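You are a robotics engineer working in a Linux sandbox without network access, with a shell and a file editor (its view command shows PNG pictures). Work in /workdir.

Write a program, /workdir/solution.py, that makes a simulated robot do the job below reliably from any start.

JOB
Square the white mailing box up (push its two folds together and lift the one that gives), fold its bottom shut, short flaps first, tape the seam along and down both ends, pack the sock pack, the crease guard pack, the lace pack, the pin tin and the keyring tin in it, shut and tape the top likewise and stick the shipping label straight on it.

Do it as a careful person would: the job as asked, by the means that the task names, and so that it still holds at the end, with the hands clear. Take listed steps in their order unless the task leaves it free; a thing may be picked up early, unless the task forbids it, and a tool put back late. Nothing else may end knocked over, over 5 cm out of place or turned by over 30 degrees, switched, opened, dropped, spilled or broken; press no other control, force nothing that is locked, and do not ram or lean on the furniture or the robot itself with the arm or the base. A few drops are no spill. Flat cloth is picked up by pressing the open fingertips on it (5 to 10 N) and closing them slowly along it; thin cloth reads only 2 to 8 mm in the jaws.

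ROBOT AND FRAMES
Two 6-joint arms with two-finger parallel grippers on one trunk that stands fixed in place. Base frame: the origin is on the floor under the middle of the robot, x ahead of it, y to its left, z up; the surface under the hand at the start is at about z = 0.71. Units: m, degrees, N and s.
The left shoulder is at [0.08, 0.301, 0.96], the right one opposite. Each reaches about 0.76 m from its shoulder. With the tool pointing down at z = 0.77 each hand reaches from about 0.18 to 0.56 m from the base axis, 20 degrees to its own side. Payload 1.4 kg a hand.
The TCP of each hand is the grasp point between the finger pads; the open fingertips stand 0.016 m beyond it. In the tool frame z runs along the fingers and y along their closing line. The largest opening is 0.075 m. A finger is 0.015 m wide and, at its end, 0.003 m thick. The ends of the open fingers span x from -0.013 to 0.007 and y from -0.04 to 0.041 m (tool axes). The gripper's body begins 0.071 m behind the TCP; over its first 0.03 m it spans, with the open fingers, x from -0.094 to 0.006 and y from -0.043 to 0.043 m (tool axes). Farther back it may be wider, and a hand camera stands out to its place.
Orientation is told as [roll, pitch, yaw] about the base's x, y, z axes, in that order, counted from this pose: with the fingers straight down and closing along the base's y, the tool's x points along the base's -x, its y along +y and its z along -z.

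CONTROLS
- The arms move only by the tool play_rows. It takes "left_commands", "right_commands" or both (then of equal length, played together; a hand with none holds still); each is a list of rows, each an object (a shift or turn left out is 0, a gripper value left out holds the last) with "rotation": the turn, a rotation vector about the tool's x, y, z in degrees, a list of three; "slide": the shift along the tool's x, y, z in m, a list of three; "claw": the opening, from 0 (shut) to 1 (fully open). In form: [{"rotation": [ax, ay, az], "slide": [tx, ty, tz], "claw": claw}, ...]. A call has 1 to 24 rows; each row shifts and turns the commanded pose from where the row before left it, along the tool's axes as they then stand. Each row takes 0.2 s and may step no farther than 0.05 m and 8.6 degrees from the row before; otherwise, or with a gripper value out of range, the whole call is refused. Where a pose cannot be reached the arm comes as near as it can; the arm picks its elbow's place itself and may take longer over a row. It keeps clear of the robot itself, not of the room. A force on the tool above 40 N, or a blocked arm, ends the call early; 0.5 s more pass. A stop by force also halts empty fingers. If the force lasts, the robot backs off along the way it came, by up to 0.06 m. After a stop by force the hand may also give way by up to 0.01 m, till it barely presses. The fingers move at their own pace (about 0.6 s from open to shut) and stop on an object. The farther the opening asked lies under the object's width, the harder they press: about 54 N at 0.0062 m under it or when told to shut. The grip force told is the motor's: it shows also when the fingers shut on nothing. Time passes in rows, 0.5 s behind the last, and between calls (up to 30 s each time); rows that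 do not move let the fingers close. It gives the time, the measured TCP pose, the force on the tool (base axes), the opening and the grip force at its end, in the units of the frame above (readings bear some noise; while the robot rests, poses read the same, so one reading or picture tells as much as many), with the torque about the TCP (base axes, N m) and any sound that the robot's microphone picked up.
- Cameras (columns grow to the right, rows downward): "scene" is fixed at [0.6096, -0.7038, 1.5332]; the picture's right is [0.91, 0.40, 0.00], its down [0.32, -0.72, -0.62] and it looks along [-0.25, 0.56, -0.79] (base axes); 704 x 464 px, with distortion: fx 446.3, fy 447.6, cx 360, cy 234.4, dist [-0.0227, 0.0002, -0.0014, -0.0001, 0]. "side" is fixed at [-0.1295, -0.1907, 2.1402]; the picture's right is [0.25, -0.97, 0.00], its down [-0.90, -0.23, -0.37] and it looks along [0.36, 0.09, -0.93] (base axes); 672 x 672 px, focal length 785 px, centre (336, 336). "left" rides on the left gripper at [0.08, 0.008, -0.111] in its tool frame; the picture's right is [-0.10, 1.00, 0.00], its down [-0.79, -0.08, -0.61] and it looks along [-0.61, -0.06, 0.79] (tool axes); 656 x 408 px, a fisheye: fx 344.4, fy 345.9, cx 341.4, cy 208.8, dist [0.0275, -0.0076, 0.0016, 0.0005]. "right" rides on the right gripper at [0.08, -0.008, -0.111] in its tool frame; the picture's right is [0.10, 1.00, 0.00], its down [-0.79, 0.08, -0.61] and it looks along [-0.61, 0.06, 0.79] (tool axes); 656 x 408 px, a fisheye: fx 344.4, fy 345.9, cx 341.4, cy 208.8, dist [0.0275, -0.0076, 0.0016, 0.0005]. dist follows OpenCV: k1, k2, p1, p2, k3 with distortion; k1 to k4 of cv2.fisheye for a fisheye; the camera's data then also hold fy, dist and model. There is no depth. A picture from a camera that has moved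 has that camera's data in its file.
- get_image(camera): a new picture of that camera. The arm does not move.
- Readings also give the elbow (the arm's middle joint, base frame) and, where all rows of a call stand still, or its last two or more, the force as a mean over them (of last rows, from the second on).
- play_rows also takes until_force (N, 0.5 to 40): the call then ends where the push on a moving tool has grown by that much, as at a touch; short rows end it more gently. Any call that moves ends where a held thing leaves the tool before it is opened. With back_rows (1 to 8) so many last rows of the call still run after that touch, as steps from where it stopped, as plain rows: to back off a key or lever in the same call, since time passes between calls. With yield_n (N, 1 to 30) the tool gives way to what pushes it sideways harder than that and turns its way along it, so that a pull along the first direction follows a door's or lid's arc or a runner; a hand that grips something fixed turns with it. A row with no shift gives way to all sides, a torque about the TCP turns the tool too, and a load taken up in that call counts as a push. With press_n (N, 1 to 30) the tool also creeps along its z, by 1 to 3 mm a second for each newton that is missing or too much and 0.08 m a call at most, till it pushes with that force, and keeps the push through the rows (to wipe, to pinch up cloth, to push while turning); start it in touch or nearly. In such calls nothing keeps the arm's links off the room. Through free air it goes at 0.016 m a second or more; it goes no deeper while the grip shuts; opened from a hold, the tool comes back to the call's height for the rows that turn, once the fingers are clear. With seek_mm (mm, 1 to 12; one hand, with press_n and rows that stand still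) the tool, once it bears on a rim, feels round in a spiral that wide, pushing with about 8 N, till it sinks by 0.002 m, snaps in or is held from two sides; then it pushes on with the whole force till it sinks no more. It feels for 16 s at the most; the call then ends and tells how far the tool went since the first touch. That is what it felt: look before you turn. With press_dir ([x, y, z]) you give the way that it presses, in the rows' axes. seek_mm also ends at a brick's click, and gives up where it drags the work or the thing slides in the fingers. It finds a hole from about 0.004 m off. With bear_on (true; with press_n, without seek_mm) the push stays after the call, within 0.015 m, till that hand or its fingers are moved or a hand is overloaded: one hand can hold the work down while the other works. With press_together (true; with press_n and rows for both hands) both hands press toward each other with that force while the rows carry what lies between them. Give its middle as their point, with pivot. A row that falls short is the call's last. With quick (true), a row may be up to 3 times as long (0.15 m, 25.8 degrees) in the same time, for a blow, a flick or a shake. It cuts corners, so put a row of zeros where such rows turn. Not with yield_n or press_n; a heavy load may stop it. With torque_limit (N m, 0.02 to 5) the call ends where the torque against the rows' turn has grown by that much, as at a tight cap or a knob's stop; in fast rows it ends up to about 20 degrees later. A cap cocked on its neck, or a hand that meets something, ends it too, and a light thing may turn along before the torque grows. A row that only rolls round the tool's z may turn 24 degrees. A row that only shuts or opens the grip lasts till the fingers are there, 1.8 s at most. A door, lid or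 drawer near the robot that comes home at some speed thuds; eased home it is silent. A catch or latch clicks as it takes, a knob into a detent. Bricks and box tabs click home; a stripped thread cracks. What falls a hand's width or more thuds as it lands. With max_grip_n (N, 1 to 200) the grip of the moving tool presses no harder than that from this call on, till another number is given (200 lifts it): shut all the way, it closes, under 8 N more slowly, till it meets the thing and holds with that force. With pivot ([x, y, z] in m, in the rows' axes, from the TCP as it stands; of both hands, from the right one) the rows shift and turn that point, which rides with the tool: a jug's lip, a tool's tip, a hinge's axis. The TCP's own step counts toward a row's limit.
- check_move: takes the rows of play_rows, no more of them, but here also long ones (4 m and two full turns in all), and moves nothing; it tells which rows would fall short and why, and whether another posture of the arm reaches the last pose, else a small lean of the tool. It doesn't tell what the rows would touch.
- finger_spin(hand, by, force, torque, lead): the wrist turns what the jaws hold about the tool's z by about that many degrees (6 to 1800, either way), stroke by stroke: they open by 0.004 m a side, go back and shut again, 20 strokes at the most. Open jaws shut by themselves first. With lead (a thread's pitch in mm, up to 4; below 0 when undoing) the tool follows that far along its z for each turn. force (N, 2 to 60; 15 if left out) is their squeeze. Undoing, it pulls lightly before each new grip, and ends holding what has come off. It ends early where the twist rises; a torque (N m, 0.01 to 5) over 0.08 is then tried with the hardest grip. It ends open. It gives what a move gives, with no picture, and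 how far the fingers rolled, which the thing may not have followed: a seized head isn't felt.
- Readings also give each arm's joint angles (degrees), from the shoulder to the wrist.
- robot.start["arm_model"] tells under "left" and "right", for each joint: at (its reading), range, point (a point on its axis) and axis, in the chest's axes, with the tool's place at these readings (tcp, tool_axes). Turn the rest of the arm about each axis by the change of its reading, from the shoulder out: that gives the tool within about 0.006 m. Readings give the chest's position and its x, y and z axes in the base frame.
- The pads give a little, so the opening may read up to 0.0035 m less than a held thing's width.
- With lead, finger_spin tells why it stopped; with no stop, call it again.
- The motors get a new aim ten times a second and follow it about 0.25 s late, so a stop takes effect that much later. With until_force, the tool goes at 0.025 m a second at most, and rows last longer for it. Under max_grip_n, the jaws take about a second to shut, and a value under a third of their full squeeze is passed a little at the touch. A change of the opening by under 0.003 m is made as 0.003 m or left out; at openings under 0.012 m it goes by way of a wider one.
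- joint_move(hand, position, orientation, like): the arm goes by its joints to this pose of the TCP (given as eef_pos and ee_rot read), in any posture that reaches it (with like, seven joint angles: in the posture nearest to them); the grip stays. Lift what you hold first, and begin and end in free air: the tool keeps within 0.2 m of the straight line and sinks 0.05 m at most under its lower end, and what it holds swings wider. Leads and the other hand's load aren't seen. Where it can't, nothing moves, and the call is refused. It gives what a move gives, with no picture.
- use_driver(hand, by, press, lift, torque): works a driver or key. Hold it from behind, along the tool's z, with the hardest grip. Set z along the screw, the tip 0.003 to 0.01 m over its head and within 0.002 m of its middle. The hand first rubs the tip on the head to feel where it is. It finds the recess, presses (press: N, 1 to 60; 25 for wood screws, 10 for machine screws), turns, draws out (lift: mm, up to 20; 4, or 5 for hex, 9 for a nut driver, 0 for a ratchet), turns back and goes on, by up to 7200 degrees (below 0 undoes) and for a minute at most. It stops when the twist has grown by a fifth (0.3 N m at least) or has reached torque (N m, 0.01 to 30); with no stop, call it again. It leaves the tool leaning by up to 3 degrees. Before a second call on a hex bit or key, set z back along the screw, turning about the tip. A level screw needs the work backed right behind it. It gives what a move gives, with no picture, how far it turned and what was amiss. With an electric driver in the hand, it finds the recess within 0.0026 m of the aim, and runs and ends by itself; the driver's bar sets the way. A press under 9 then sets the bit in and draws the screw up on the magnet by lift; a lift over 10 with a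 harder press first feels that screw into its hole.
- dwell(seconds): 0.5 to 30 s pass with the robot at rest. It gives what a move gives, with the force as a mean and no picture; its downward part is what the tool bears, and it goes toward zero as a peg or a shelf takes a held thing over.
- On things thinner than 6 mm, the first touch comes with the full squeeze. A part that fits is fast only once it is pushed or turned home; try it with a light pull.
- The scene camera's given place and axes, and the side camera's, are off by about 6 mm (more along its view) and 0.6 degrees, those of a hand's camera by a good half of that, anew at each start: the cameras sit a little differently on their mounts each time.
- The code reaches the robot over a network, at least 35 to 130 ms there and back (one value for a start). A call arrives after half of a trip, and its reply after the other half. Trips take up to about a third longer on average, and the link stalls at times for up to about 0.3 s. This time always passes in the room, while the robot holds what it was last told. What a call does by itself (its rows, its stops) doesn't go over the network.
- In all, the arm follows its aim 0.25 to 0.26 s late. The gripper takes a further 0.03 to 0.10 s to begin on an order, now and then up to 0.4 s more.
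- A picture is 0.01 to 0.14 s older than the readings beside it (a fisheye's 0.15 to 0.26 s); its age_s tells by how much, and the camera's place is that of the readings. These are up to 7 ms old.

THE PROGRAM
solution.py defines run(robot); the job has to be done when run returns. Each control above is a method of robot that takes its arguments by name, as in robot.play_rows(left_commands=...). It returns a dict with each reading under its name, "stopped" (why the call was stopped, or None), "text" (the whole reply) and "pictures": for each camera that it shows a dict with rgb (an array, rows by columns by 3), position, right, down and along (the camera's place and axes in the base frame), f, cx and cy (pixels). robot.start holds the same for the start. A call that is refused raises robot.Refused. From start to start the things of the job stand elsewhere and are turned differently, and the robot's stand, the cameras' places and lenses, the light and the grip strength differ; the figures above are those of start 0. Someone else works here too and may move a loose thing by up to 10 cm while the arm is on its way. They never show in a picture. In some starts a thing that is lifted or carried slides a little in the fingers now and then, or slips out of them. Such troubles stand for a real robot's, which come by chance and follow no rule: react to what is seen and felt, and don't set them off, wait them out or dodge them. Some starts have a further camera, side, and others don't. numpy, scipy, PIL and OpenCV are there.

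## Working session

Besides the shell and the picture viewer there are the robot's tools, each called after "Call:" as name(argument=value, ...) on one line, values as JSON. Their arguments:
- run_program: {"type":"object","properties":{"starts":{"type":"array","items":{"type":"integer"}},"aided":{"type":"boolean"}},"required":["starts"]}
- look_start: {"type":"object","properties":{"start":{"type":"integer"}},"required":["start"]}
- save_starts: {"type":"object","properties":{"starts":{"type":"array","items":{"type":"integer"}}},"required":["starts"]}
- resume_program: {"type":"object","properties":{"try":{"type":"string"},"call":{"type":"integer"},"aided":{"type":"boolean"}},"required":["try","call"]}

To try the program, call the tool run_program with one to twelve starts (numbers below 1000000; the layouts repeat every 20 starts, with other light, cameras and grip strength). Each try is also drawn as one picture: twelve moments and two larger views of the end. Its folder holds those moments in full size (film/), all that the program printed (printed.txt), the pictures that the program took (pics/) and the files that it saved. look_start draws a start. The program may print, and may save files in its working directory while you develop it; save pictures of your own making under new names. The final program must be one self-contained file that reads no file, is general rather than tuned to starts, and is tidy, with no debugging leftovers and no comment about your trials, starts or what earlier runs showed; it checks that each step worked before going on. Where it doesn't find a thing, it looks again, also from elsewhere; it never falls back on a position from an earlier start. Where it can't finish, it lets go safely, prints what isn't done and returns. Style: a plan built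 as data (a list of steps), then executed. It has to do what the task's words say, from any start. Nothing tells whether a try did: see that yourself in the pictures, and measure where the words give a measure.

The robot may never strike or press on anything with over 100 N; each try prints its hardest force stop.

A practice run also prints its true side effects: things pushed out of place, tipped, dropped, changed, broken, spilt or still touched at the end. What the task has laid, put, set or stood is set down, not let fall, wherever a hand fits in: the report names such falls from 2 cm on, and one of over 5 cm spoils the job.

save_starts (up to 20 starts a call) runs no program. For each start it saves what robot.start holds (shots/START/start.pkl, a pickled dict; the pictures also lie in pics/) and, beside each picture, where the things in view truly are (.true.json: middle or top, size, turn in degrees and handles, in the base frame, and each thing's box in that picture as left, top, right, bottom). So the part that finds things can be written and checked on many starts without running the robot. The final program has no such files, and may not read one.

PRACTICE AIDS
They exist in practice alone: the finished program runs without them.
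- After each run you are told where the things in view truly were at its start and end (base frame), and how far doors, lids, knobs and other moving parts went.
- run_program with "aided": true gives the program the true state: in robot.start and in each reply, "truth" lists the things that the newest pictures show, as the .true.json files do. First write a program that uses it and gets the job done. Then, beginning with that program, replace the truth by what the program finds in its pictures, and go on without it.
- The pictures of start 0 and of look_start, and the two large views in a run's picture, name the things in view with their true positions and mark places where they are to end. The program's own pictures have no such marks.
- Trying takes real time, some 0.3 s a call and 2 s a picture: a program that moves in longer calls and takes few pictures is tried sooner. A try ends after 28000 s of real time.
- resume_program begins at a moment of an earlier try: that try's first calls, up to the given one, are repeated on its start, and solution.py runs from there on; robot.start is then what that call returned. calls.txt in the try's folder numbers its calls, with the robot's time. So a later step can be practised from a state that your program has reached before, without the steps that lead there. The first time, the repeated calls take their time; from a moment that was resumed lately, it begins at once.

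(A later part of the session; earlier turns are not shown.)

```bash
cd /workdir; cat src/30_body.py src/40_room.py src/50_moves.py
```

```text
# ---------------------------------------------------------------- moving and looking

def straight(start, end, step=0.03, swing=6.0):
    """Poses along a straight line, without the first."""
    distance, angle = start.gap(end)
    count = max(1, int(np.ceil(max(distance / step, angle / swing))))
    return [start.toward(end, i / count) for i in range(1, count + 1)]


def stretched(path, count):
    """A path of joint angles spread over `count` rows, without its first point."""
    path = np.array(path)
    at = np.linspace(0, len(path) - 1, count + 1)[1:]
    return np.column_stack([np.interp(at, np.arange(len(path)), column) for column in path.T])


class Body:
    """Both arms and all cameras. Poses given to it are true poses; it allows for friction and load."""

    def __init__(self, robot):
        self.robot = robot
        self.arms = {hand: Arm(hand, robot.start) for hand in HANDS}
        self.fixed = {name: View(name, data).pose for name, data in robot.start['pictures'].items() if name not in HANDS}
        self.interrupted = None

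    def call(self, control, **arguments):
        reply = getattr(self.robot, control)(**arguments)
        for arm in self.arms.values():
            arm.read(reply)
        return reply

    def pose(self, hand):
        return self.arms[hand].pose

    def goal(self, hand):
        return self.arms[hand].target

    def commands(self, hand, states):
        """Motor poses that bring the arm through states, a row each. The slow wrist joints are led."""
        arm, out = self.arms[hand], []
        pace = np.gradient(np.vstack([arm.goal, states[:, :6]]), axis=0)[1:]
        pace[-1] = 0
        for q, push, lead in zip(states[:, :6], states[:, 6:], np.clip(pace * JOINT_LAG, -4, 4)):
            arm.slide = np.clip(arm.slide + (q - arm.goal) / 0.3, -1, 1)
            arm.goal, arm.push = q, push
            motors = q + lead + DEAD_BAND * arm.slide - arm.load(q, push) / STIFFNESS + arm.trim
            out.append(forward(hand, np.clip(motors, JOINT_LOW, JOINT_HIGH)))
        return out

    def play(self, goals, claw=None, rest=0, **options):
        """Run states, a row each, on one or both arms. False if the robot cut the move short."""
        count = max(len(path) for path in goals.values())
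        goals = {hand: stretched([self.arms[hand].state, *path], count) for hand, path in goals.items()}
        parts = np.array_split(np.arange(count), int(np.ceil((count + rest) / 22)))
        for part in parts:
            rows = self.rows({hand: path[part] for hand, path in goals.items()})
            for hand in rows:
                rows[hand] += [{} for _ in range(rest if part is parts[-1] else 0)]
                if claw is not None:
                    rows[hand][0]['claw'] = float(np.clip(claw / 0.075, 0, 1))
            if not self.send(rows, **options):
                return False
        return True

    def rows(self, goals):
        aims = {hand: [self.arms[hand].aim] + self.commands(hand, path) for hand, path in goals.items()}
        rows = {hand: [] for hand in goals}
        for steps in zip(*(zip(a, a[1:]) for a in aims.values())):
            gaps = [start.gap(end) for start, end in steps]
            parts = max(1, *(int(np.ceil(max(distance / 0.048, angle / 8.4))) for distance, angle in gaps))
            for hand, (start, end) in zip(aims, steps):
                between = [start.toward(end, k / parts) for k in range(parts)] + [end]
                for before, after in zip(between, between[1:]):
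                    change = before.inverse() @ after
                    rows[hand].append({'slide': change.p.tolist(), 'rotation': turn_vector(change.R).tolist()})
                self.arms[hand].aim = end
        return rows

    def send(self, rows, **options):
        for first in range(0, max(map(len, rows.values())), 24):
            reply = self.call('play_rows', **{h + '_commands': r[first:first + 24] for h, r in rows.items()}, **options)
            short = [f'{key}: {value}' for key, value in reply.items() if 'out of reach' in key or 'short' in key]
            if reply['stopped'] or short:
                self.interrupted = reply['stopped'] or short[0]
                for hand in rows:
                    self.take_up(hand)
                return False
        return True

    def must(self, finished):
        if not finished:
            raise Failed(f'a move was cut short ({self.interrupted})')

    def take_up(self, hand):
        """Make the robot's commanded pose known again after it changed it by itself."""
        arm = self.arms[hand]
        reply = self.call('dwell', seconds=0.5)
        arm.aim, arm.goal, arm.push, arm.trim, arm.slide = arm.reading, arm.q, np.zeros(3), np.zeros(6), np.zeros(6)
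        try:
            self.call('joint_move', hand=hand, position=list(reply[hand + '_eef_pos']),
                      orientation=list(reply[hand + '_ee_rot']), like=list(reply[hand + '_joint angles']))
        except self.robot.Refused:
            pass

    def states(self, hand, poses, push=(0, 0, 0)):
        """The arm's states for poses and for one force, or a force for each pose."""
        poses = list(poses)
        states = np.array([self.arms[hand].solve(*pair) for pair in zip(poses, np.broadcast_to(push, (len(poses), 3)))])
        if joint_margin(states[:, :6]).min() < -1.5:
            raise Failed(f'the {hand} hand cannot reach where it has to go')
        return states

    def follow(self, paths, push={}, **options):
        """Run tool poses, a row each."""
        return self.play({hand: self.states(hand, poses, push.get(hand, 0 * Z)) for hand, poses in paths.items()}, **options)

    def move(self, targets, push={}, step=0.03, swing=6.0, **options):
        """Straight lines to the targets, on which the pushes change evenly to the given ones."""
        paths = {hand: straight(self.goal(hand), pose, step, swing) for hand, pose in targets.items()}
        ramps = {hand: stretched([self.arms[hand].push, push.get(hand, 0 * Z)], len(path)) for hand, path in paths.items()}
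        return self.follow(paths, ramps, **options)

    def swing(self, targets, **options):
        """To the targets with every joint turning evenly."""
        paths = {}
        for hand, pose in targets.items():
            start, end = self.arms[hand].state, self.states(hand, [pose])[0]
            paths[hand] = stretched([start, end], max(1, int(np.ceil(np.max(np.abs(end - start)[:6] / JOINT_PACE)))))
        return self.play(paths, **options)

    def stay(self, hands, **options):
        return self.play({hand: [self.arms[hand].state] for hand in hands}, **options)

    def settle(self, hands, within=0.0015, tries=4):
        """Correct the commands until the joints stand at their goals. True if they do."""
        self.stay(hands, rest=1)
        for _ in range(tries):
            off = []
            for hand in hands:
                arm = self.arms[hand]
                distance, angle = forward(hand, arm.goal).gap(arm.reading)
                if distance > within or angle > 400 * within:
                    miss = np.clip(arm.goal - arm.q, -6, 6)
                    fix = np.abs(miss) > 0.15
                    arm.trim = arm.trim + 0.85 * miss * fix
                    arm.slide = np.where(fix, np.sign(miss), arm.slide)
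                    off.append(hand)
            if not off:
                return True
            self.stay(off, rest=2)
        return False

    def grip(self, hands, width, force=200):
        self.stay(hands, claw=width, rest=4, max_grip_n=force)

    def look(self, name):
        view = View(name, self.robot.get_image(camera=name)['pictures'][name])
        if name in self.fixed:
            view.pose = self.fixed[name]
        elif self.arms[name].mount is not None:
            view.pose = self.pose(name) @ self.arms[name].mount
        return view


def placed(hand, x, y, z, roll=0.0, pitch=0.0, yaw=0.0):
    """A pose given for the left hand, mirrored for the right one."""
    s = SIDE[hand]
    return Pose((x, s * y, z), tool_axes(s * roll, pitch, s * yaw))


OUTER_VIEWS = [(0.30, 0.42, 0.98, 0, 0, 0), (0.38, 0.44, 0.91, 0, 10, -55), (0.30, 0.32, 0.92, -40, -15, -30),
               (0.39, 0.36, 0.90, 10, 8, 25), (0.33, 0.36, 1.08, 0, -45, -25)]
INNER_VIEWS = [(0.30, 0.10, 0.98, 0, 0, 0), (0.33, 0.05, 0.91, -5, 0, -85), (0.33, 0.24, 0.98, 35, -25, 10),
               (0.35, 0.10, 0.90, 5, 0, 35), (0.30, 0.12, 0.95, -35, -10, 10)]
REST = (0.27, 0.45, 0.99, 0, -5, -15)


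def survey(body):
    """Photograph the table from many postures and calibrate the arms by it. Gives the pictures."""
    shots = []
    body.swing({hand: placed(hand, *REST) for hand in HANDS}, claw=0.075)
    for inner in HANDS:
        for near, far in zip(INNER_VIEWS, OUTER_VIEWS):
            body.swing({inner: placed(inner, *near), OTHER[inner]: placed(OTHER[inner], *far)}, rest=5)
            for hand, arm in body.arms.items():
                shots.append((body.look(hand), arm.link_angles(), arm.reading))
        body.swing({hand: placed(hand, *REST) for hand in HANDS})
    calibrate(body.arms, shots)
    return [view for view, _, _ in shots]


# ---------------------------------------------------------------- shapes of the box, the arms and the room

CARD = 0.0035
LENGTH, WIDTH, HEIGHT, FLAP = 0.24, 0.17, 0.101, 0.085
SHORT_SIDES, LONG_SIDES = ((1, 0), (-1, 0)), ((0, 1), (0, -1))


class Block:
    def __init__(self, pose, size):
        self.pose, self.half = pose, np.array(size, float) / 2

    def moved(self, pose):
        return Block(pose @ self.pose, 2 * self.half)

    def points(self, spacing=0.03):
        counts = 2 + (2 * self.half / spacing).astype(int)
        return self.pose(triple(*np.meshgrid(*map(np.linspace, -self.half, self.half, counts))).reshape(-1, 3))


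def block_between(low, high):
    return Block(Pose((np.array(low) + high) / 2), np.array(high) - low)


def distances(blocks, points):
    """Signed distance of each point from the nearest block."""
    nearest = np.ones(points.shape[:-1])
    for block in blocks:
        beyond = np.abs((points - block.pose.p) @ block.pose.R) - block.half
        x, y, z = np.moveaxis(beyond, -1, 0)
        outside = np.sqrt(np.maximum(x, 0) ** 2 + np.maximum(y, 0) ** 2 + np.maximum(z, 0) ** 2)
        nearest = np.minimum(nearest, outside + np.minimum(np.maximum(np.maximum(x, y), z), 0))
    return nearest


class Box:
    """The mailing box. Its pose has x along the length and z from the bottom to the top, through the middle.

    A side is (±1, 0) for a short wall and (0, ±1) for a long one; an end is -1 for the bottom and 1 for the top.
    `corner` is the angle between the walls, and a flap's angle is 0 when it is straight and 90 when it is shut."""

    def __init__(self, pose, corner=90.0):
        self.pose, self.corner = pose, corner
        self.flaps = {(side, end): 0.0 for side in SHORT_SIDES + LONG_SIDES for end in (-1, 1)}

    def at(self, pose):
        other = Box(pose, self.corner)
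        other.flaps = dict(self.flaps)
        return other

    def wall(self, side):
        """The middle of a wall's inner face, with x along the wall and y outward; its length and its height."""
        across = vec(cos(self.corner), sin(self.corner), 0)
        along = across * side[0] if side[0] else -X * side[1]
        centre = side[0] * LENGTH / 2 * X + side[1] * WIDTH / 2 * across
        frame = Pose(centre, np.column_stack([-along, cross(Z, -along), Z]))
        return self.pose @ frame, WIDTH if side[0] else LENGTH, HEIGHT - 2 * CARD * abs(side[0])

    def flap(self, side, end, angle=None):
        """The middle of a flap's crease, with x along the crease, y outward and z toward the flap's edge."""
        frame, _, height = self.wall(side)
        angle = self.flaps[side, end] if angle is None else angle
        return frame @ Pose(end * height / 2 * Z, ry(90 - 90 * end) @ rx(angle))

    def blocks(self):
        out = []
        for side in SHORT_SIDES + LONG_SIDES:
            frame, length, height = self.wall(side)
            out.append(Block(frame @ Pose(CARD / 2 * Y), (length, CARD, height)))
            out += [Block(self.flap(side, end) @ Pose((0, CARD / 2, FLAP / 2)), (length, CARD, FLAP)) for end in (-1, 1)]
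        return out

    def points(self):
        return np.vstack([block.points() for block in self.blocks()])


ROBOT_BLOCKS = [block_between((-0.2, -0.38, 0.76), (0.165, 0.38, 0.87)), block_between((-0.2, -0.08, 0.7), (0.08, 0.08, 1.7))]
# Balls that fill the hand, as x, y, z in the tool's axes and a radius; a finger's y counts from its pad.
FINGER_BALLS = np.array([(-0.009, 0.001, 0.012, 0.004), (0.003, 0.001, 0.012, 0.004), (-0.014, 0.005, -0.006, 0.006),
                         (0.002, 0.005, -0.006, 0.006), (-0.027, 0.01, -0.03, 0.01), (-0.002, 0.01, -0.03, 0.01),
                         (-0.073, 0.017, -0.06, 0.014), (-0.04, 0.017, -0.06, 0.014), (-0.006, 0.017, -0.06, 0.014)])
HAND_BALLS = np.array([(x, y, -0.085, 0.016) for x in (-0.08, -0.044, -0.008) for y in (-0.03, 0.03)]
                      + [(-0.044, 0, z, 0.033) for z in (-0.11, -0.14, -0.175)] + [(0.025, 0, -0.11, 0.012), (0.08, 0, -0.111, 0.023)])
TIP_BALLS = 8


class Balls:
    """Balls that fill a thing: their centres, for one or many of its poses, and their radii."""

    def __init__(self, centres, radii):
        self.centres, self.radii = centres, radii

    def without_tips(self):
        return Balls(self.centres[..., TIP_BALLS:, :], self.radii[TIP_BALLS:])

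    def seen_from(self, pose):
        back = pose.inverse()
        return Balls(self.centres @ np.swapaxes(back.R, -1, -2) + back.p[..., None, :], self.radii)

    def clear_of(self, blocks):
        return np.min(distances(blocks, self.centres) - self.radii, axis=-1)

    def apart_from(self, other):
        a, b = self.centres, other.centres
        squares = dot(a, a)[..., None] + dot(b, b)[..., None, :] - 2 * a @ np.swapaxes(b, -1, -2)
        return np.min(np.sqrt(np.maximum(squares, 0)) - self.radii[:, None] - other.radii, axis=(-1, -2))


def arm_balls(arm, q, width, held=None):
    """An arm from the fingertips to the elbow, with the balls of a held thing (tool axes and radius)."""
    tool, points, axes = chain(arm.hand, q + arm.offsets)
    fingers = np.repeat(FINGER_BALLS + (0, width / 2, 0, 0), 2, axis=0)
    fingers[::2, 1] *= -1
    hand = np.vstack([fingers, HAND_BALLS] + ([] if held is None else [held]))
    elbow, wrist, neck = (points[..., k:k + 1, :] for k in (2, 3, 4))
    centres = np.concatenate([hand[:, :3] @ np.swapaxes(tool.R, -1, -2) + tool.p[..., None, :],
                              neck + 0.066 * SIDE[arm.hand] * axes[..., 4:5, :], (neck + wrist) / 2,
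                              wrist + np.linspace(0, 1, 6)[:, None] * (elbow - wrist)], axis=-2)
    return Balls(centres @ arm.base.R.T + arm.base.p, np.concatenate([hand[:, 3], [0.04, 0.04], np.full(6, 0.046)]))


def touching(point, inward, R, width=0.0):
    """The tool pose whose fingertips, centred on a point of a surface, just touch that surface."""
    reach = 0.01 * np.abs(dot(R[..., 0], inward)) + (width / 2 + 0.003) * np.abs(dot(R[..., 1], inward))
    return Pose(point - rotated(R, TIP) - times(reach, inward), R)


def search(score, low, high, count=500, rounds=7):
    """The parameters between low and high with the best score, and that score. score takes rows of parameters."""
    random = np.random.default_rng(0)
    low, high = np.array(low, float), np.array(high, float)
    tried = random.uniform(low, high, (3 * count, len(low)))
    scores = score(tried)
    for k in range(rounds):
        best = np.argsort(-scores)[:max(3, 24 >> k)]
        fresh = tried[random.choice(best, count)] + random.normal(size=(count, len(low))) * (high - low) * 0.12 * 0.68 ** k
        fresh = np.clip(fresh, low, high)
        tried, scores = np.vstack([tried[best], fresh]), np.concatenate([scores[best], score(fresh)])
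    return tried[np.argmax(scores)], scores.max()


# ---------------------------------------------------------------- the workplace and free moves in it

class Touch(NamedTuple):
    """Where fingertips have to be, and which way they press, for each of some states of the box.

    The tool may differ from `axes` by a half turn, and by the angles of `freedom` about its y, its x and its z."""
    boxes: list
    points: np.ndarray
    inward: np.ndarray
    axes: np.ndarray
    freedom: tuple
    width: float = 0.0


class Bench:
    """The robot with what it knows of its workplace."""

    def __init__(self, body):
        self.body = body
        self.fixtures = []
        self.things = {}
        self.box = None
        self.held = {hand: None for hand in HANDS}

    def obstacles(self, *without):
        blocks = ROBOT_BLOCKS + self.fixtures + [b for name, thing in self.things.items() if name not in without for b in thing.blocks()]
        return blocks if 'box' in without or self.box is None else blocks + self.box.blocks()

    def balls(self, hand, q=None, width=None):
        """The arm with what it holds, where it stands unless joint angles are given."""
        arm = self.body.arms[hand]
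        return arm_balls(arm, arm.goal if q is None else q, arm.width if width is None else width, self.held[hand])

    def route(self, hand, goal, other):
        """A free path of joint angles to `goal`, straight or by way of two detours."""
        start, blocks = self.body.arms[hand].goal, self.obstacles()
        share = np.linspace(0, 1, 31)
        tents = np.array([np.interp(share, (0, 1 / 3, 2 / 3, 1), peak) for peak in ((0, 1, 0, 0), (0, 0, 1, 0))]).T

        def paths(detours):
            return start + share[:, None] * (goal - start) + tents @ detours.reshape(-1, 2, 6)

        def room(q):
            balls = self.balls(hand, q)
            return np.minimum(balls.clear_of(blocks), balls.apart_from(other) - 0.01)

        first, last = room(np.array([start, goal])) - 0.002
        wanted = np.minimum(0.025, np.minimum(first + 0.06 * share, last + 0.06 * (1 - share)))

        def score(detours):
            q = paths(detours)
            lack = np.maximum(wanted - room(q), np.maximum(-1.5 - joint_margin(q), 0) / 100).clip(0).max(axis=1)
            return -lack - np.abs(detours).mean(axis=1) * 1e-4

        detours = np.zeros(12)
        if score(detours[None])[0] < 0:
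            span = np.tile(vec(35, 40, 50, 50, 40, 40), 2)
            detours, best = search(score, -span, span, count=120)
            if best < -0.014:
                raise Failed(f'the {hand} hand finds no free way')
        path = paths(detours)[0]
        effort = np.cumsum(np.r_[0, np.max(np.abs(np.diff(path, axis=0)) / JOINT_PACE, axis=1) + 1e-6])
        at = np.linspace(0, effort[-1], int(np.ceil(effort[-1])) + 1)[1:]
        return np.column_stack([np.interp(at, effort, column) for column in path.T] + [0 * at] * 3)

    def travel(self, targets, **options):
        """Bring the hands to poses in free air, together where they stay apart."""
        body = self.body
        goals = {hand: body.states(hand, [pose])[0, :6] for hand, pose in targets.items()}
        standing = {hand: self.balls(hand) for hand in HANDS}
        order = sorted(goals, key=lambda hand: -self.balls(hand, goals[hand]).apart_from(standing[OTHER[hand]]))
        paths = {}
        for hand in order:
            paths[hand] = self.route(hand, goals[hand], standing[OTHER[hand]])
            standing[hand] = self.balls(hand, goals[hand])
        turns = [{hand: path} for hand, path in paths.items()]
        if len(paths) == 2:
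            left, right = (self.balls(hand, stretched([body.arms[hand].state, *paths[hand]], 30)[:, :6]) for hand in HANDS)
            if left.apart_from(right).min() > min(0.04, standing['left'].apart_from(standing['right']) - 0.002):
                turns = [paths]
        for moves in turns:
            if not body.play(moves, **options):
                raise Failed(f'a move through free air was stopped: {body.interrupted}')

    def retire(self, hands=HANDS):
        self.travel({hand: placed(hand, *REST) for hand in hands})

    def posture(self, hand, touch, others=None):
        """Tool axes with which the fingertips can make a series of touches."""
        arm, room = self.body.arms[hand], self.obstacles('box')
        scenes = [box.blocks() for box in touch.boxes]
        others = self.balls(OTHER[hand]) if others is None else others
        turns = np.array([box.pose.R @ touch.boxes[0].pose.R.T for box in touch.boxes])

        def axes(rows):
            return touch.axes @ ry(rows[..., 0]) @ rx(rows[..., 1]) @ rz(rows[..., 2] + 180 * (rows[..., 3] > 0))

        def score(rows):
            R = turns @ axes(rows)[:, None]
            q = arm.roughly(touching(touch.points, touch.inward, R, touch.width))
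            balls = self.balls(hand, q, touch.width)
            rest = balls.without_tips()
            own = np.stack([Balls(rest.centres[:, k], rest.radii).clear_of(scene) for k, scene in enumerate(scenes)], axis=1)
            margins = joint_margin(q) / 12, rest.clear_of(room) / 0.02, own / 0.008, balls.apart_from(others) / 0.025
            return np.minimum(np.min(margins, axis=(0, 2)), 1) - np.hypot(rows[:, 0], rows[:, 1]) / 100

        span = np.r_[touch.freedom, 1]
        best, margin = search(score, -span, span, count=120)
        note('posture', hand, best.round(), margin) #DEV
        if margin < -0.8:
            raise Failed(f'the {hand} hand finds no posture for its work')
        return axes(best)
```

```bash
cd /workdir; cat src/55_square.py src/60_box.py src/62_flaps.py; cat dev/hooks.py; cat dev/x16.py; cat dev/x12.py; cat tools/build.py tools/p tools/v
```

```text
# ---------------------------------------------------------------- squaring the flat box up

def tip_at(point, R):
    return Pose(point - rotated(R, TIP), R)


class Folds:
    """The ground plan of the lying box: the origin is under the fold that stays down, y points away from the other."""

    def __init__(self, box):
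        along = unit(box.pose.axis(0) * (1, 1, 0))
        corner = box.wall((0, -1))[0].p + LENGTH / 2 * along
        self.frame = Pose((*corner[:2], TABLE), rz(heading(along) - 90))

    def slide(self, by):
        self.frame = self.frame @ Pose(by * Y)

    def tool(self, y, z, tilt):
        """Shut fingers whose inner edge is at this place, the hand leaning to the left by `tilt`."""
        R = tool_axes(-tilt)
        edge = -0.003 * R[:, 1] * (1 if y > -0.05 else -1)
        return self.frame @ tip_at(vec(0, y, z) - edge, R)

    def stop(self, tilt):
        """The left fingertips, standing on the table against the fold that stays down."""
        return self.tool(0, 0.006 * sin(tilt), tilt)

    def force(self, y, z):
        return self.frame.R @ vec(0, y, z)

    @staticmethod
    def rising(angle):
        """Where the fold that gives is, when its wall has come up by this angle."""
        return vec(-LENGTH - WIDTH * cos(angle), CARD + WIDTH * sin(angle))


def tip_gap(body):
    return np.linalg.norm(body.pose('left')(TIP) - body.pose('right')(TIP))


def squeeze_folds(body, folds, far, force, tilts, **options):
    way = unit(vec(0, CARD) - far)
    push = {'left': folds.force(-force * way[0], -3), 'right': folds.force(*force * way)}
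    body.must(body.move({'left': folds.stop(tilts[0]), 'right': folds.tool(*far, tilts[1])}, push, step=0.008, swing=3, **options))


def part_folds(bench, folds, height):
    """Push the folds together, lifting the one that gives, until the walls part. Gives their angle.

    The fingertips' edges must bear on the middle of the folds: on the outer corners they would hold the box shut."""
    body, span = bench.body, LENGTH + WIDTH
    folds.slide(0.006)
    beside = partial(folds.tool, -span - 0.014)
    bench.travel({'left': folds.stop(30).shifted(0.05 * Z), 'right': beside(0.05, 0)}, claw=0)
    body.move({'left': folds.stop(30).shifted(0.012 * Z), 'right': beside(0.012, 0)})
    body.settle(HANDS)
    body.move({'left': folds.stop(30), 'right': beside(0, 0)}, dict.fromkeys(HANDS, -3 * Z), step=0.005, rest=1)
    height += np.clip(body.pose('right')(TIP)[2] - TABLE, -0.003, 0.003)
    note('touch', body.pose('left')(TIP)[2] - TABLE - 0.0015, body.pose('right')(TIP)[2] - TABLE) #DEV
    body.move({'right': beside(height, 0)}, step=0.005)
    body.settle(['right'], 0.0007)
    body.move({'right': folds.tool(-span, height, 0)}, step=0.004)
    squeeze_folds(body, folds, vec(-span, height), 5, (30, 0), rest=1)
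    lifted = vec(-span * cos(7), height + span * sin(7))
    squeeze_folds(body, folds, lifted, 6, (30, 0))
    squeeze_folds(body, folds, lifted, 7, (30, -35), rest=1)
    flat = tip_gap(body)
    for force in (11, 14, 17, 20, 23):
        squeeze_folds(body, folds, lifted, force, (30, -35), rest=3)
        note('press', force, flat - tip_gap(body), body.arms['left'].force[1], body.arms['right'].force[1]) #DEV
        if body.arms['left'].force[1] - body.arms['right'].force[1] < 8:
            raise Failed('the fingertips slipped off the folds')
        if flat - tip_gap(body) > 0.0025:
            return 20.0
    raise Failed('the folds did not give')


def raise_walls(body, folds, start):
    """Carry the fold that gives along its arc to well past square."""
    for angle in np.linspace(start, 108, 8)[1:]:
        force = np.interp(angle, (20, 40, 60, 100), (10, 7, 5, 4))
        squeeze_folds(body, folds, folds.rising(angle), force, (np.interp(angle, (40, 100), (30, 52)), np.interp(angle, (20, 90), (-35, -22))))
    body.move({'right': folds.tool(*folds.rising(108), -22)}, {'right': folds.force(2, -10)}, rest=1)
    body.move({'left': folds.tool(0.07, 0.06, 52)})
    body.move({'left': folds.tool(0.17, 0.15, 52)})


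def bend_over(body, folds, start, seconds):
    """With the right fingertips on the risen fold, hold the walls far past square, so that the creases take a set."""
    arm = body.arms['right']
    arc = [folds.tool(*folds.rising(angle), -22) for angle in np.arange(start, 137, 3)]
    body.follow({'right': arc}, {'right': folds.force(1.5, -10)}, rest=1)
    note('bent', (folds.frame.inverse()(arm.pose(TIP))), arm.force) #DEV
    body.call('dwell', seconds=seconds)
    folds.slide(np.clip(folds.frame.inverse()(arm.pose(TIP))[1] - folds.rising(135)[0] + 0.003, -0.03, 0.06))
    body.follow({'right': [folds.tool(*folds.rising(angle) + (0, 0.002), -22) for angle in np.arange(135, 89, -4)]})
    body.move({'right': folds.tool(*folds.rising(90) + (-0.03, 0.03), -22)})


def square_box(bench, height=0.0095):
    folds = Folds(bench.box)
    angle = part_folds(bench, folds, height)
    note('parted', angle, look=1) #DEV
    raise_walls(bench.body, folds, angle)
    note('raised', look=1) #DEV
    bend_over(bench.body, folds, 108, 16)


# ---------------------------------------------------------------- turning the box over

CLAMP_FORCE, CLAMP_WIDTH, CLAMP_LEAN = 8.0, 0.05, 15.0


def resting_height(R):
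    """How high the middle of the box is when it rests with these axes: on a wall, on its top flaps or on its bottom."""
    if abs(R[2, 2]) < 0.7:
        return TABLE + WIDTH / 2 + CARD
    return TABLE + HEIGHT / 2 + (FLAP if R[2, 2] < 0 else CARD)


def clamp_path(bench, hand, poses, share, spot):
    """Tool poses that keep both fingertips on a short wall while the box passes through `poses`.

    The fingertips grip only while they stand nearly square on the card."""
    arm = bench.body.arms[hand]
    end = np.sign(poses[0].axis(0)[1]) * SIDE[hand]
    blocks, own = bench.obstacles('box'), bench.box.at(Pose()).blocks()

    def tools(rows, at=slice(None)):
        spin, first, bulge, last = rows.T[..., None]
        lean = first + (last - first) * share[at] + 4 * bulge * share[at] * (1 - share[at])
        R = poses[at].R @ rx(spin) @ ry(np.clip(lean, -CLAMP_LEAN, CLAMP_LEAN) - 90 * end)
        return touching(poses[at](spot + end * (LENGTH / 2 + CARD) * X), -end * poses[at].axis(0), R, CLAMP_WIDTH)

    def score(rows, at=slice(None, None, 4)):
        q = arm.roughly(tools(rows, at))
        balls = bench.balls(hand, q, CLAMP_WIDTH)
        margins = joint_margin(q) / 8, balls.clear_of(blocks) / 0.015, balls.without_tips().seen_from(poses[at]).clear_of(own) / 0.008
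        return np.min(margins, axis=(0, 2)) - np.abs(np.diff(q, axis=1)).max(axis=(1, 2)) / 300

    span = vec(180, CLAMP_LEAN, 8, CLAMP_LEAN)
    best, margin = search(score, -span, span, count=120)
    note('clamp', hand, best, margin) #DEV
    return tools(best[None])[0]


def roll_box(bench, centre, way=1):
    """Clamp the box between both hands, tip it over by a quarter turn, just above the table, and set it down at `centre`.

    The fingertips press beside the middle, toward the face that comes up, so that the box's weight helps to turn it."""
    body, start = bench.body, bench.box.pose
    along = start.axis(0) * np.sign(start.axis(0)[1])
    axes = turn(90 * way * along) @ start.R
    goal = Pose((*centre[:2], resting_height(axes)), axes)
    share = np.r_[0, np.linspace(0, 1, 43), 1]
    steps = [start.toward(goal, s) for s in share]
    points = bench.box.at(Pose()).points()
    heights = [TABLE - step(points)[:, 2].min() + step.p[2] + 0.006 for step in steps]
    poses = Pose([(*step.p[:2], z) for step, z in zip(steps, [start.p[2], *heights[1:-1], goal.p[2]])], np.array([step.R for step in steps]))
    paths = {hand: clamp_path(bench, hand, poses, share, (start.R[2] + axes[2]) * (0, 0.03, 0.012)) for hand in HANDS}
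    inward = {hand: -SIDE[hand] * along for hand in HANDS}
    bench.travel({hand: paths[hand][0].shifted(-0.02 * inward[hand]) for hand in HANDS}, claw=CLAMP_WIDTH)
    body.settle(HANDS)
    body.move({hand: paths[hand][0] for hand in HANDS}, step=0.008)
    push = {hand: CLAMP_FORCE * inward[hand] + 0.55 * Z for hand in HANDS}
    body.move({hand: paths[hand][0] for hand in HANDS}, push, rest=2)
    body.must(body.follow({hand: paths[hand][1:] for hand in HANDS}, push))
    contacts('rolled') #DEV
    body.move({hand: paths[hand][-1].shifted(-0.002 * Z) for hand in HANDS}, rest=1)
    body.move({hand: paths[hand][-1].shifted(-0.025 * inward[hand]) for hand in HANDS}, step=0.006)
    bench.box.pose = goal


# ---------------------------------------------------------------- folding the flaps

FLAP_FORCE, SPRING_BACK = 3.0, 43.0


def up_end(box):
    return int(np.sign(box.pose.R[2, 2]))


def with_flaps(box, sides, angle):
    other = box.at(box.pose)
    other.flaps.update({(side, up_end(box)): angle for side in sides})
    return other


def fold_pair(bench, sides, angle, seconds, reach=0.066):
    """Fold two opposite flaps at once, each with one hand, and hold them until their creases take a set."""
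    body, box = bench.body, bench.box
    end = up_end(box)
    sides = dict(zip(HANDS, sorted(sides, key=lambda side: -box.wall(side)[0].p @ (0.5, 1, 0))))

    def touches(hand, angle, gap=0.0):
        flap = box.flap(sides[hand], end, angle)
        return flap(triple(0, CARD + gap, reach)), -flap.axis(1)

    def at(angle, gap=0.0):
        return {hand: touching(*touches(hand, angle, gap), R[hand]) for hand in HANDS}

    start = min(box.flaps[side, end] for side in sides.values())
    keys, gaps = np.r_[start, np.linspace(start, angle, 4)], vec(0.02, 0, 0, 0, 0)
    R = bench.postures({hand: touches(hand, keys, gaps) for hand in HANDS}, 0, [with_flaps(box, sides.values(), a) for a in keys])
    bench.travel(at(start, 0.02), claw=0)
    body.settle(HANDS, 0.003)
    body.move(at(start), step=0.008)
    for part in np.array_split(np.linspace(start, angle, 21)[1:], 4):
        for hand, arm in body.arms.items():
            arm.pushing = [(TIP, FLAP_FORCE * min(1, (part.mean() - start) / 40) * touches(hand, part[-1])[1])]
        body.must(body.follow({hand: [at(a)[hand] for a in part] for hand in HANDS}))
        note('fold', part[-1], look=1) #DEV
    body.call('dwell', seconds=seconds)
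    note('held', tips(body), look=1) #DEV
    for arm in body.arms.values():
        arm.pushing = []
    body.follow({hand: [at(a, 0.004)[hand] for a in np.arange(angle, angle - 61, -10)] for hand in HANDS})
    body.move(at(angle - 60, 0.02))
    bench.box = with_flaps(box, sides.values(), angle - SPRING_BACK)

# ================= DEV ONLY
import os,sys,pickle,time,glob,json,traceback
np.set_printoptions(precision=3,suppress=True,linewidth=200)
_G=globals()
class _P(pickle.Pickler):
    def persistent_id(s,o):
        if isinstance(o,type) and _G.get(o.__name__) is o and o.__module__==_P.__module__: return o.__name__
class _U(pickle.Unpickler):
    def persistent_load(s,n): return _G[n]
def pdump(o,f):
    with open(f,'wb') as h: _P(h).dump(o)
def pload(f):
    with open(f,'rb') as h: return _U(h).load()
class Spy:
    def __init__(s,robot):
        s.r=robot; s.start=robot.start; s.Refused=robot.Refused; s.last=robot.start; s.truth={}; s.n=0; s.note(robot.start); s.body=None; s.extra={}
        s.log='/workdir/state/%d_%d.log'%(time.time(),os.getpid())
    def __reduce__(s): return (dict,())
    def note(s,r):
        for t in r.get('truth') or []: s.truth[t['name'].replace('white mailing ','')]=t
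    def __getattr__(s,name):
        f=getattr(s.r,name)
        def g(**kw):
            r=f(**kw); s.note(r); s.n+=1
            if 'time' in r:
                s.last=r
                if s.body is not None: s.dump()
            ex={k:v for k,v in r.items() if not(k.endswith(('_eef_pos','_ee_rot','_ft_force','_ft_torque','_width','_grip_force','_joint angles','_elbow','_mean force')) or k in('stopped','text','time','truth','pictures','chest position','chest axes','taken') or 'allow a turn' in k or k=='stops so far')}
            if ex or r.get('stopped'): print('  !!',s.n,r.get('time'),name,ex,r.get('stopped'))
            return r
        return g
    def dump(s):
        import io
        b=io.BytesIO(); _P(b).dump((s.body,s.extra)); r=s.last
        with open(s.log,'ab') as h: pickle.dump((np.r_[r['left_eef_pos'],r['right_eef_pos']],r['time'],s.n,b.getvalue()),h)
def mark(body,tag): body.robot.dump(); print('== MARK',tag,'call',body.robot.n,'time',body.robot.last['time'],flush=True)
def load_state(spy):
    import io
    best=None; here=np.r_[spy.start['left_eef_pos'],spy.start['right_eef_pos']]
    for f in sorted(glob.glob('/workdir/state/*.log'))[::-1][:60]:
        with open(f,'rb') as h:
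            while True:
                try: p,t,n,b=pickle.load(h)
                except Exception: break
                d=np.abs(p-here).max()+abs(t-spy.start['time'])*1e-3
                if best is None or d<=best[0]-(0 if best[3]==f else 1e-9): best=(d,n,b,f)
        if best and best[0]<3e-4: break
    if best is None or best[0]>0.003: body,extra,n=pload(glob.glob('/workdir/state/*_t64.pkl')[0])[0],{},41; assert abs(spy.start['time']-64)<1,best and best[0]
    else: body,extra=_U(io.BytesIO(best[2])).load(); n=best[1]
    body.robot=spy; spy.n=n; spy.body=body; spy.extra=extra
    for a in body.arms.values(): a.read(spy.start)
    print('== RESUMED',n); return body,extra
def tell(body,tag='',hands=HANDS):
    for h in hands:
        a=body.arms[h]; g=body.goal(h); p=a.pose
        print('  ',tag,h[0],'at',p.p,'err mm',((p.p-g.p)*1000).round(1),'deg',turn_vector(p.R@g.R.T).round(1),'dq',(a.q-a.goal).round(1),'F',a.force,'w',a.width)
def box_truth(body,tag=''):
    T=body.robot.truth; b=T.get('box',{}); g=lambda n:'%.0f'%T['box '+n]['now'] if 'box '+n in T else '?'
    print(' ',tag,'| box',b.get('centre'),b.get('yaw'),b.get('tilt'),'sq',g('right wall'),*[e[0].upper()+':'+','.join(g(f'{w} {e} flap') for w in('left','right','front','back')) for e in('bottom','top')])
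def gaze(body,hand,target,dist,az,el,px=(330,110),rolls=range(-180,180,15)):
    """tool pose that puts target at pixel px, camera at dist from target in direction az/el"""
    arm=body.arms[hand]; d=vec(cos(az)*cos(el),sin(az)*cos(el),sin(el)); c=np.array(target)+dist*d
    b=(np.array(px)-[341,209])/345.; r=np.linalg.norm(b); ray=arm.mount.R@np.r_[b*np.sin(r)/r,np.cos(r)]
    A=axes_from(ray,X); best=None
    for ro in rolls:
        R=turn(-d*ro)@axes_from(-d,-Z if el<80 else -X)@A.T
        P=Pose(c-R@arm.mount.p,R); m=joint_margin(arm.roughly(P))
        low=min(P((0,y,0.016))[2] for y in(-.04,.04)); low=min(low,*(P((-0.094,y,-0.071))[2] for y in(-.04,.04)))
        if low<0.80: m-=100
        if best is None or m>best[0]: best=(m,P,ro)
    return best
def crop(v,c,half=60,s=5,g=0.7,step=10):
    x0,y0=int(c[0]-half),int(c[1]-half)
    M=np.array([[s,0,-x0*s],[0,s,-y0*s]],float)
    im=cv2.warpAffine(cv2.cvtColor(v.rgb,cv2.COLOR_RGB2BGR),M,(2*half*s,2*half*s),flags=cv2.INTER_CUBIC); im=(255*(im/255.)**g).astype(np.uint8)
    for k in range(-(-x0//step)*step,x0+2*half,step): cv2.line(im,((k-x0)*s,0),((k-x0)*s,6),(0,255,255)); k%(2*step) or cv2.putText(im,str(k),((k-x0)*s-12,18),0,0.4,(0,255,255))
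    for k in range(-(-y0//step)*step,y0+2*half,step): cv2.line(im,(0,(k-y0)*s),(6,(k-y0)*s),(0,255,255)); k%(2*step) or cv2.putText(im,str(k),(8,(k-y0)*s+4),0,0.4,(0,255,255))
    return im,(lambda p:tuple(np.round((np.array(p)-[x0,y0])*s).astype(int).tolist()))
def tri(obs):
    A=np.zeros((3,3));b=np.zeros(3)
    for v,px in obs:
        r=v.pose.R@v.bearings(np.array(px,float)); P=np.eye(3)-np.outer(r,r); A+=P; b+=P@v.pose.p
    p=np.linalg.solve(A,b); return p,[np.linalg.norm(v.project(p)-px).round(1) for v,px in obs]
class Film(list):
    def __init__(s,body): s.body=body
    def __call__(s,n,tag=''):
        b=s.body; v=b.look(n); v.tag=tag; v.hands={h:b.pose(h) for h in HANDS}; v.truth=dict(b.robot.truth); s.append(v); pdump(list(s),'views.pkl'); return v
def est_force(body,h):
    a=body.arms[h]; tool,pts,ax=chain(h,a.q); J=cross(ax,tool(TIP)-pts); tau=(inverse(h,a.aim)-a.q)*STIFFNESS; w=1/(DEAD_BAND*STIFFNESS)
    return np.linalg.lstsq(J*w[:,None],tau*w,rcond=None)[0]
def tips(body): return ' '.join('%s %s F%s'%(h[0],body.pose(h)(TIP),est_force(body,h).round(1)) for h in HANDS)
def room0():
    card=Block(Pose((0.50,0.03,0.71),ry(32))@Pose((0.05,0,0.15)),(0.1,0.42,0.3))
    return [block_between((0.16,-1,0.6),(1,1,0.71)),card,block_between((0.2,0.2,0.7),(0.5,0.45,0.716)),block_between((0.23,0.225,0.7),(0.48,0.43,0.755)),
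        block_between((0.2,-0.585,0.7),(0.55,-0.295,0.716)),block_between((0.345,-0.41,0.7),(0.455,-0.30,0.772)),block_between((0.21,-0.395,0.7),(0.52,-0.37,0.765)),block_between((0.33,-0.565,0.7),(0.45,-0.46,0.792))]+ROBOT_BLOCKS
SIDES={'left':(1,0),'right':(-1,0),'front':(0,-1),'back':(0,1)}
def truth_box(T,guess=None,say=True):
    T={k:t for k,t in T.items()}; obs=[]; box=Box(Pose())
    for n in ('box right wall','box left wall'):
        if n in T: box.corner=180-T[n]['now']
    if 'box back wall' in T: box.corner=T['box back wall']['now']
    if guess is not None: box.flaps=dict(guess.flaps)
    for n,sd in SIDES.items():
        k='box' if n=='front' else f'box {n} wall'
        if k in T: obs.append((box.wall(sd)[0](CARD/2*Y),T[k]['centre']))
        for e,en in ((-1,'bottom'),(1,'top')):
            k=f'box {n} {en} flap'
            if k in T: box.flaps[sd,e]=T[k]['now']; obs.append((box.flap(sd,e)((0,CARD/2,FLAP/2)),T[k]['centre']))
    a,b=(np.array(v) for v in zip(*obs)); r,rs=Rotation.align_vectors(b-b.mean(0),a-a.mean(0)); R=r.as_matrix()
    box.pose=Pose(b.mean(0)-R@a.mean(0),R)
    if say: print('   box',box.pose.p,'u',R[:,0].round(2),'w',R[:,2].round(2),'yaw %.1f corner %.1f'%(heading(R[:,0]),box.corner),'fit mm %.1f/%d'%(np.abs(box.pose(a)-b).max()*1000,len(a)),*[e+':'+','.join('%.0f'%box.flaps[sd,k] for sd in SIDES.values()) for e,k in(('B',-1),('T',1))])
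    return box
def see(bench,snap,tag='',cams=('scene','side')):
    spy=bench.body.robot; spy.truth={}
    for c in cams:
        if c in spy.start['pictures'] or c in bench.body.fixed or c in HANDS: snap(c,tag)
    print(' ',tag,end=''); bench.box=truth_box(spy.truth,bench.box); return bench.box
def get_bench(spy):
    body,extra=load_state(spy)
    if 'bench' not in extra:
        b=extra['bench']=Bench(body); b.fixtures=room0()[:-2]
    return extra['bench'],body,extra
def new_bench(spy):
    body=Body(spy); spy.body=body; b=Bench(body); b.fixtures=room0()[:-2]; spy.extra['bench']=b; spy.extra['views']=None
    survey(body); return b,body,spy.extra
DEV={}
def fmt(a):
    if isinstance(a,(float,np.floating)): return '%.4g'%a
    return str(a)
def note(*a,look=0,cams=('scene',)):
    if 'snap' not in DEV: return
    print(' ',*map(fmt,a),end='' if look else '\n')
    if look:
        spy=DEV['spy']; spy.truth={}
        for c in cams: DEV['snap'](c,str(a[0]))
        try: return truth_box(spy.truth)
        except Exception as e: print(' no box',e)
def setup(robot,new=False):
    spy=Spy(robot); box0=truth_box(spy.truth,say=False) if new else None
    bench,body,extra=(new_bench if new else get_bench)(spy)
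    if new: bench.box=box0
    DEV.update(spy=spy,snap=Film(body),bench=bench); return spy,bench,body,DEV['snap']
def true_box(tag=''):
    b=DEV['bench']; return see(b,DEV['snap'],tag)
def contacts(tag):
    if 'snap' not in DEV: return
    spy=DEV['spy']; spy.truth={}; DEV['snap']('scene',tag); b=truth_box(spy.truth,say=False); body=DEV['bench'].body; o=[]
    for h in HANDS:
        w=b.wall((int(np.sign(b.pose.R[1,0]*SIDE[h])),0))[0]; P=body.pose(h); o+=[h[0],(w.inverse()(P(TIP))*1000).round(0),(P.R.T@-w.axis(1))[:2].round(2),body.arms[h].force[1]]
    print(' ',tag,*o,'c',b.pose.p,'u',b.pose.R[:,0].round(2),'rot %.0f cor %.0f'%(angle_of(b.pose.R[0,2],-b.pose.R[2,2]),b.corner))
def offline(run_dir,call):
    import io
    t=float([l for l in open(run_dir+'/calls.txt') if l.split()[0]==str(call)][0].split()[1])
    for f in sorted(glob.glob('/workdir/state/*.log'))[::-1]:
        with open(f,'rb') as h:
            while True:
                try: p,tt,n,b=pickle.load(h)
                except Exception: break
                if n==call and abs(tt-t)<0.11: return _U(io.BytesIO(b)).load()[1]['bench']

Arm.contact=TIP; Arm.push=np.zeros(3)
def run(robot):
    spy,bench,body,snap=setup(robot); true_box('free')
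    fold_pair(bench,SHORT_SIDES,142,20); true_box('short'); mark(body,'short')
    fold_pair(bench,LONG_SIDES,90,12); true_box('long')
    bench.retire(); true_box('end'); mark(body,'end')
def run(robot):
    spy,bench,body,snap=setup(robot,new=True); mark(body,'surveyed')
    try: square_box(bench)
    except Failed as e: print('FAILED',e); note('x',look=1,cams=('scene','left','right')); return
    body.call('dwell',seconds=1); true_box('free'); mark(body,'squared')
    roll_box(bench,(0.335,-0.03))
    bench.retire(); true_box('end'); mark(body,'end')
import sys,glob
parts=[open(f).read() for f in sorted(glob.glob('/workdir/src/*.py'))]
for f in sys.argv[1:]: parts.append(open('/workdir/dev/'+f).read())
open('/workdir/solution.py','w').write(''.join(parts)); compile(''.join(parts),'s','exec')
#!/bin/bash
# print latest run's output
d=$(ls -d /workdir/runs/*|tail -1); n=$(basename $d | cut -d_ -f1)
for x in /workdir/runs/${n}_*; do echo "# $x"; cut -c1-${W:-230} $x/printed.txt; done
#!/usr/bin/env python3
# tools/v cols scale idx... : montage of the latest run's saved views (views.pkl)
exec(open('/workdir/dev/env.py').read())
d=os.environ.get('R') or sorted(glob.glob('/workdir/runs/*'))[-1]
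V=pload(d+'/views.pkl'); idx=[int(i) for i in sys.argv[3:]] or range(len(V)); ims=[]
for i in idx:
    im=cv2.cvtColor(V[i].rgb,cv2.COLOR_RGB2BGR); g=float(os.environ.get('G',1)); im=(255*(im/255.)**g).astype(np.uint8)
    if V[i].name in('scene','side'): im=cv2.resize(im,None,fx=408/im.shape[0],fy=408/im.shape[0],interpolation=cv2.INTER_AREA)
    cv2.putText(im,'%d %s %s'%(i,V[i].name,getattr(V[i],'tag','')),(4,18),0,0.6,(0,255,255),2); ims.append(im)
mont(ims,'/workdir/view/a.png',int(sys.argv[1]),float(sys.argv[2])); print(len(V))
```

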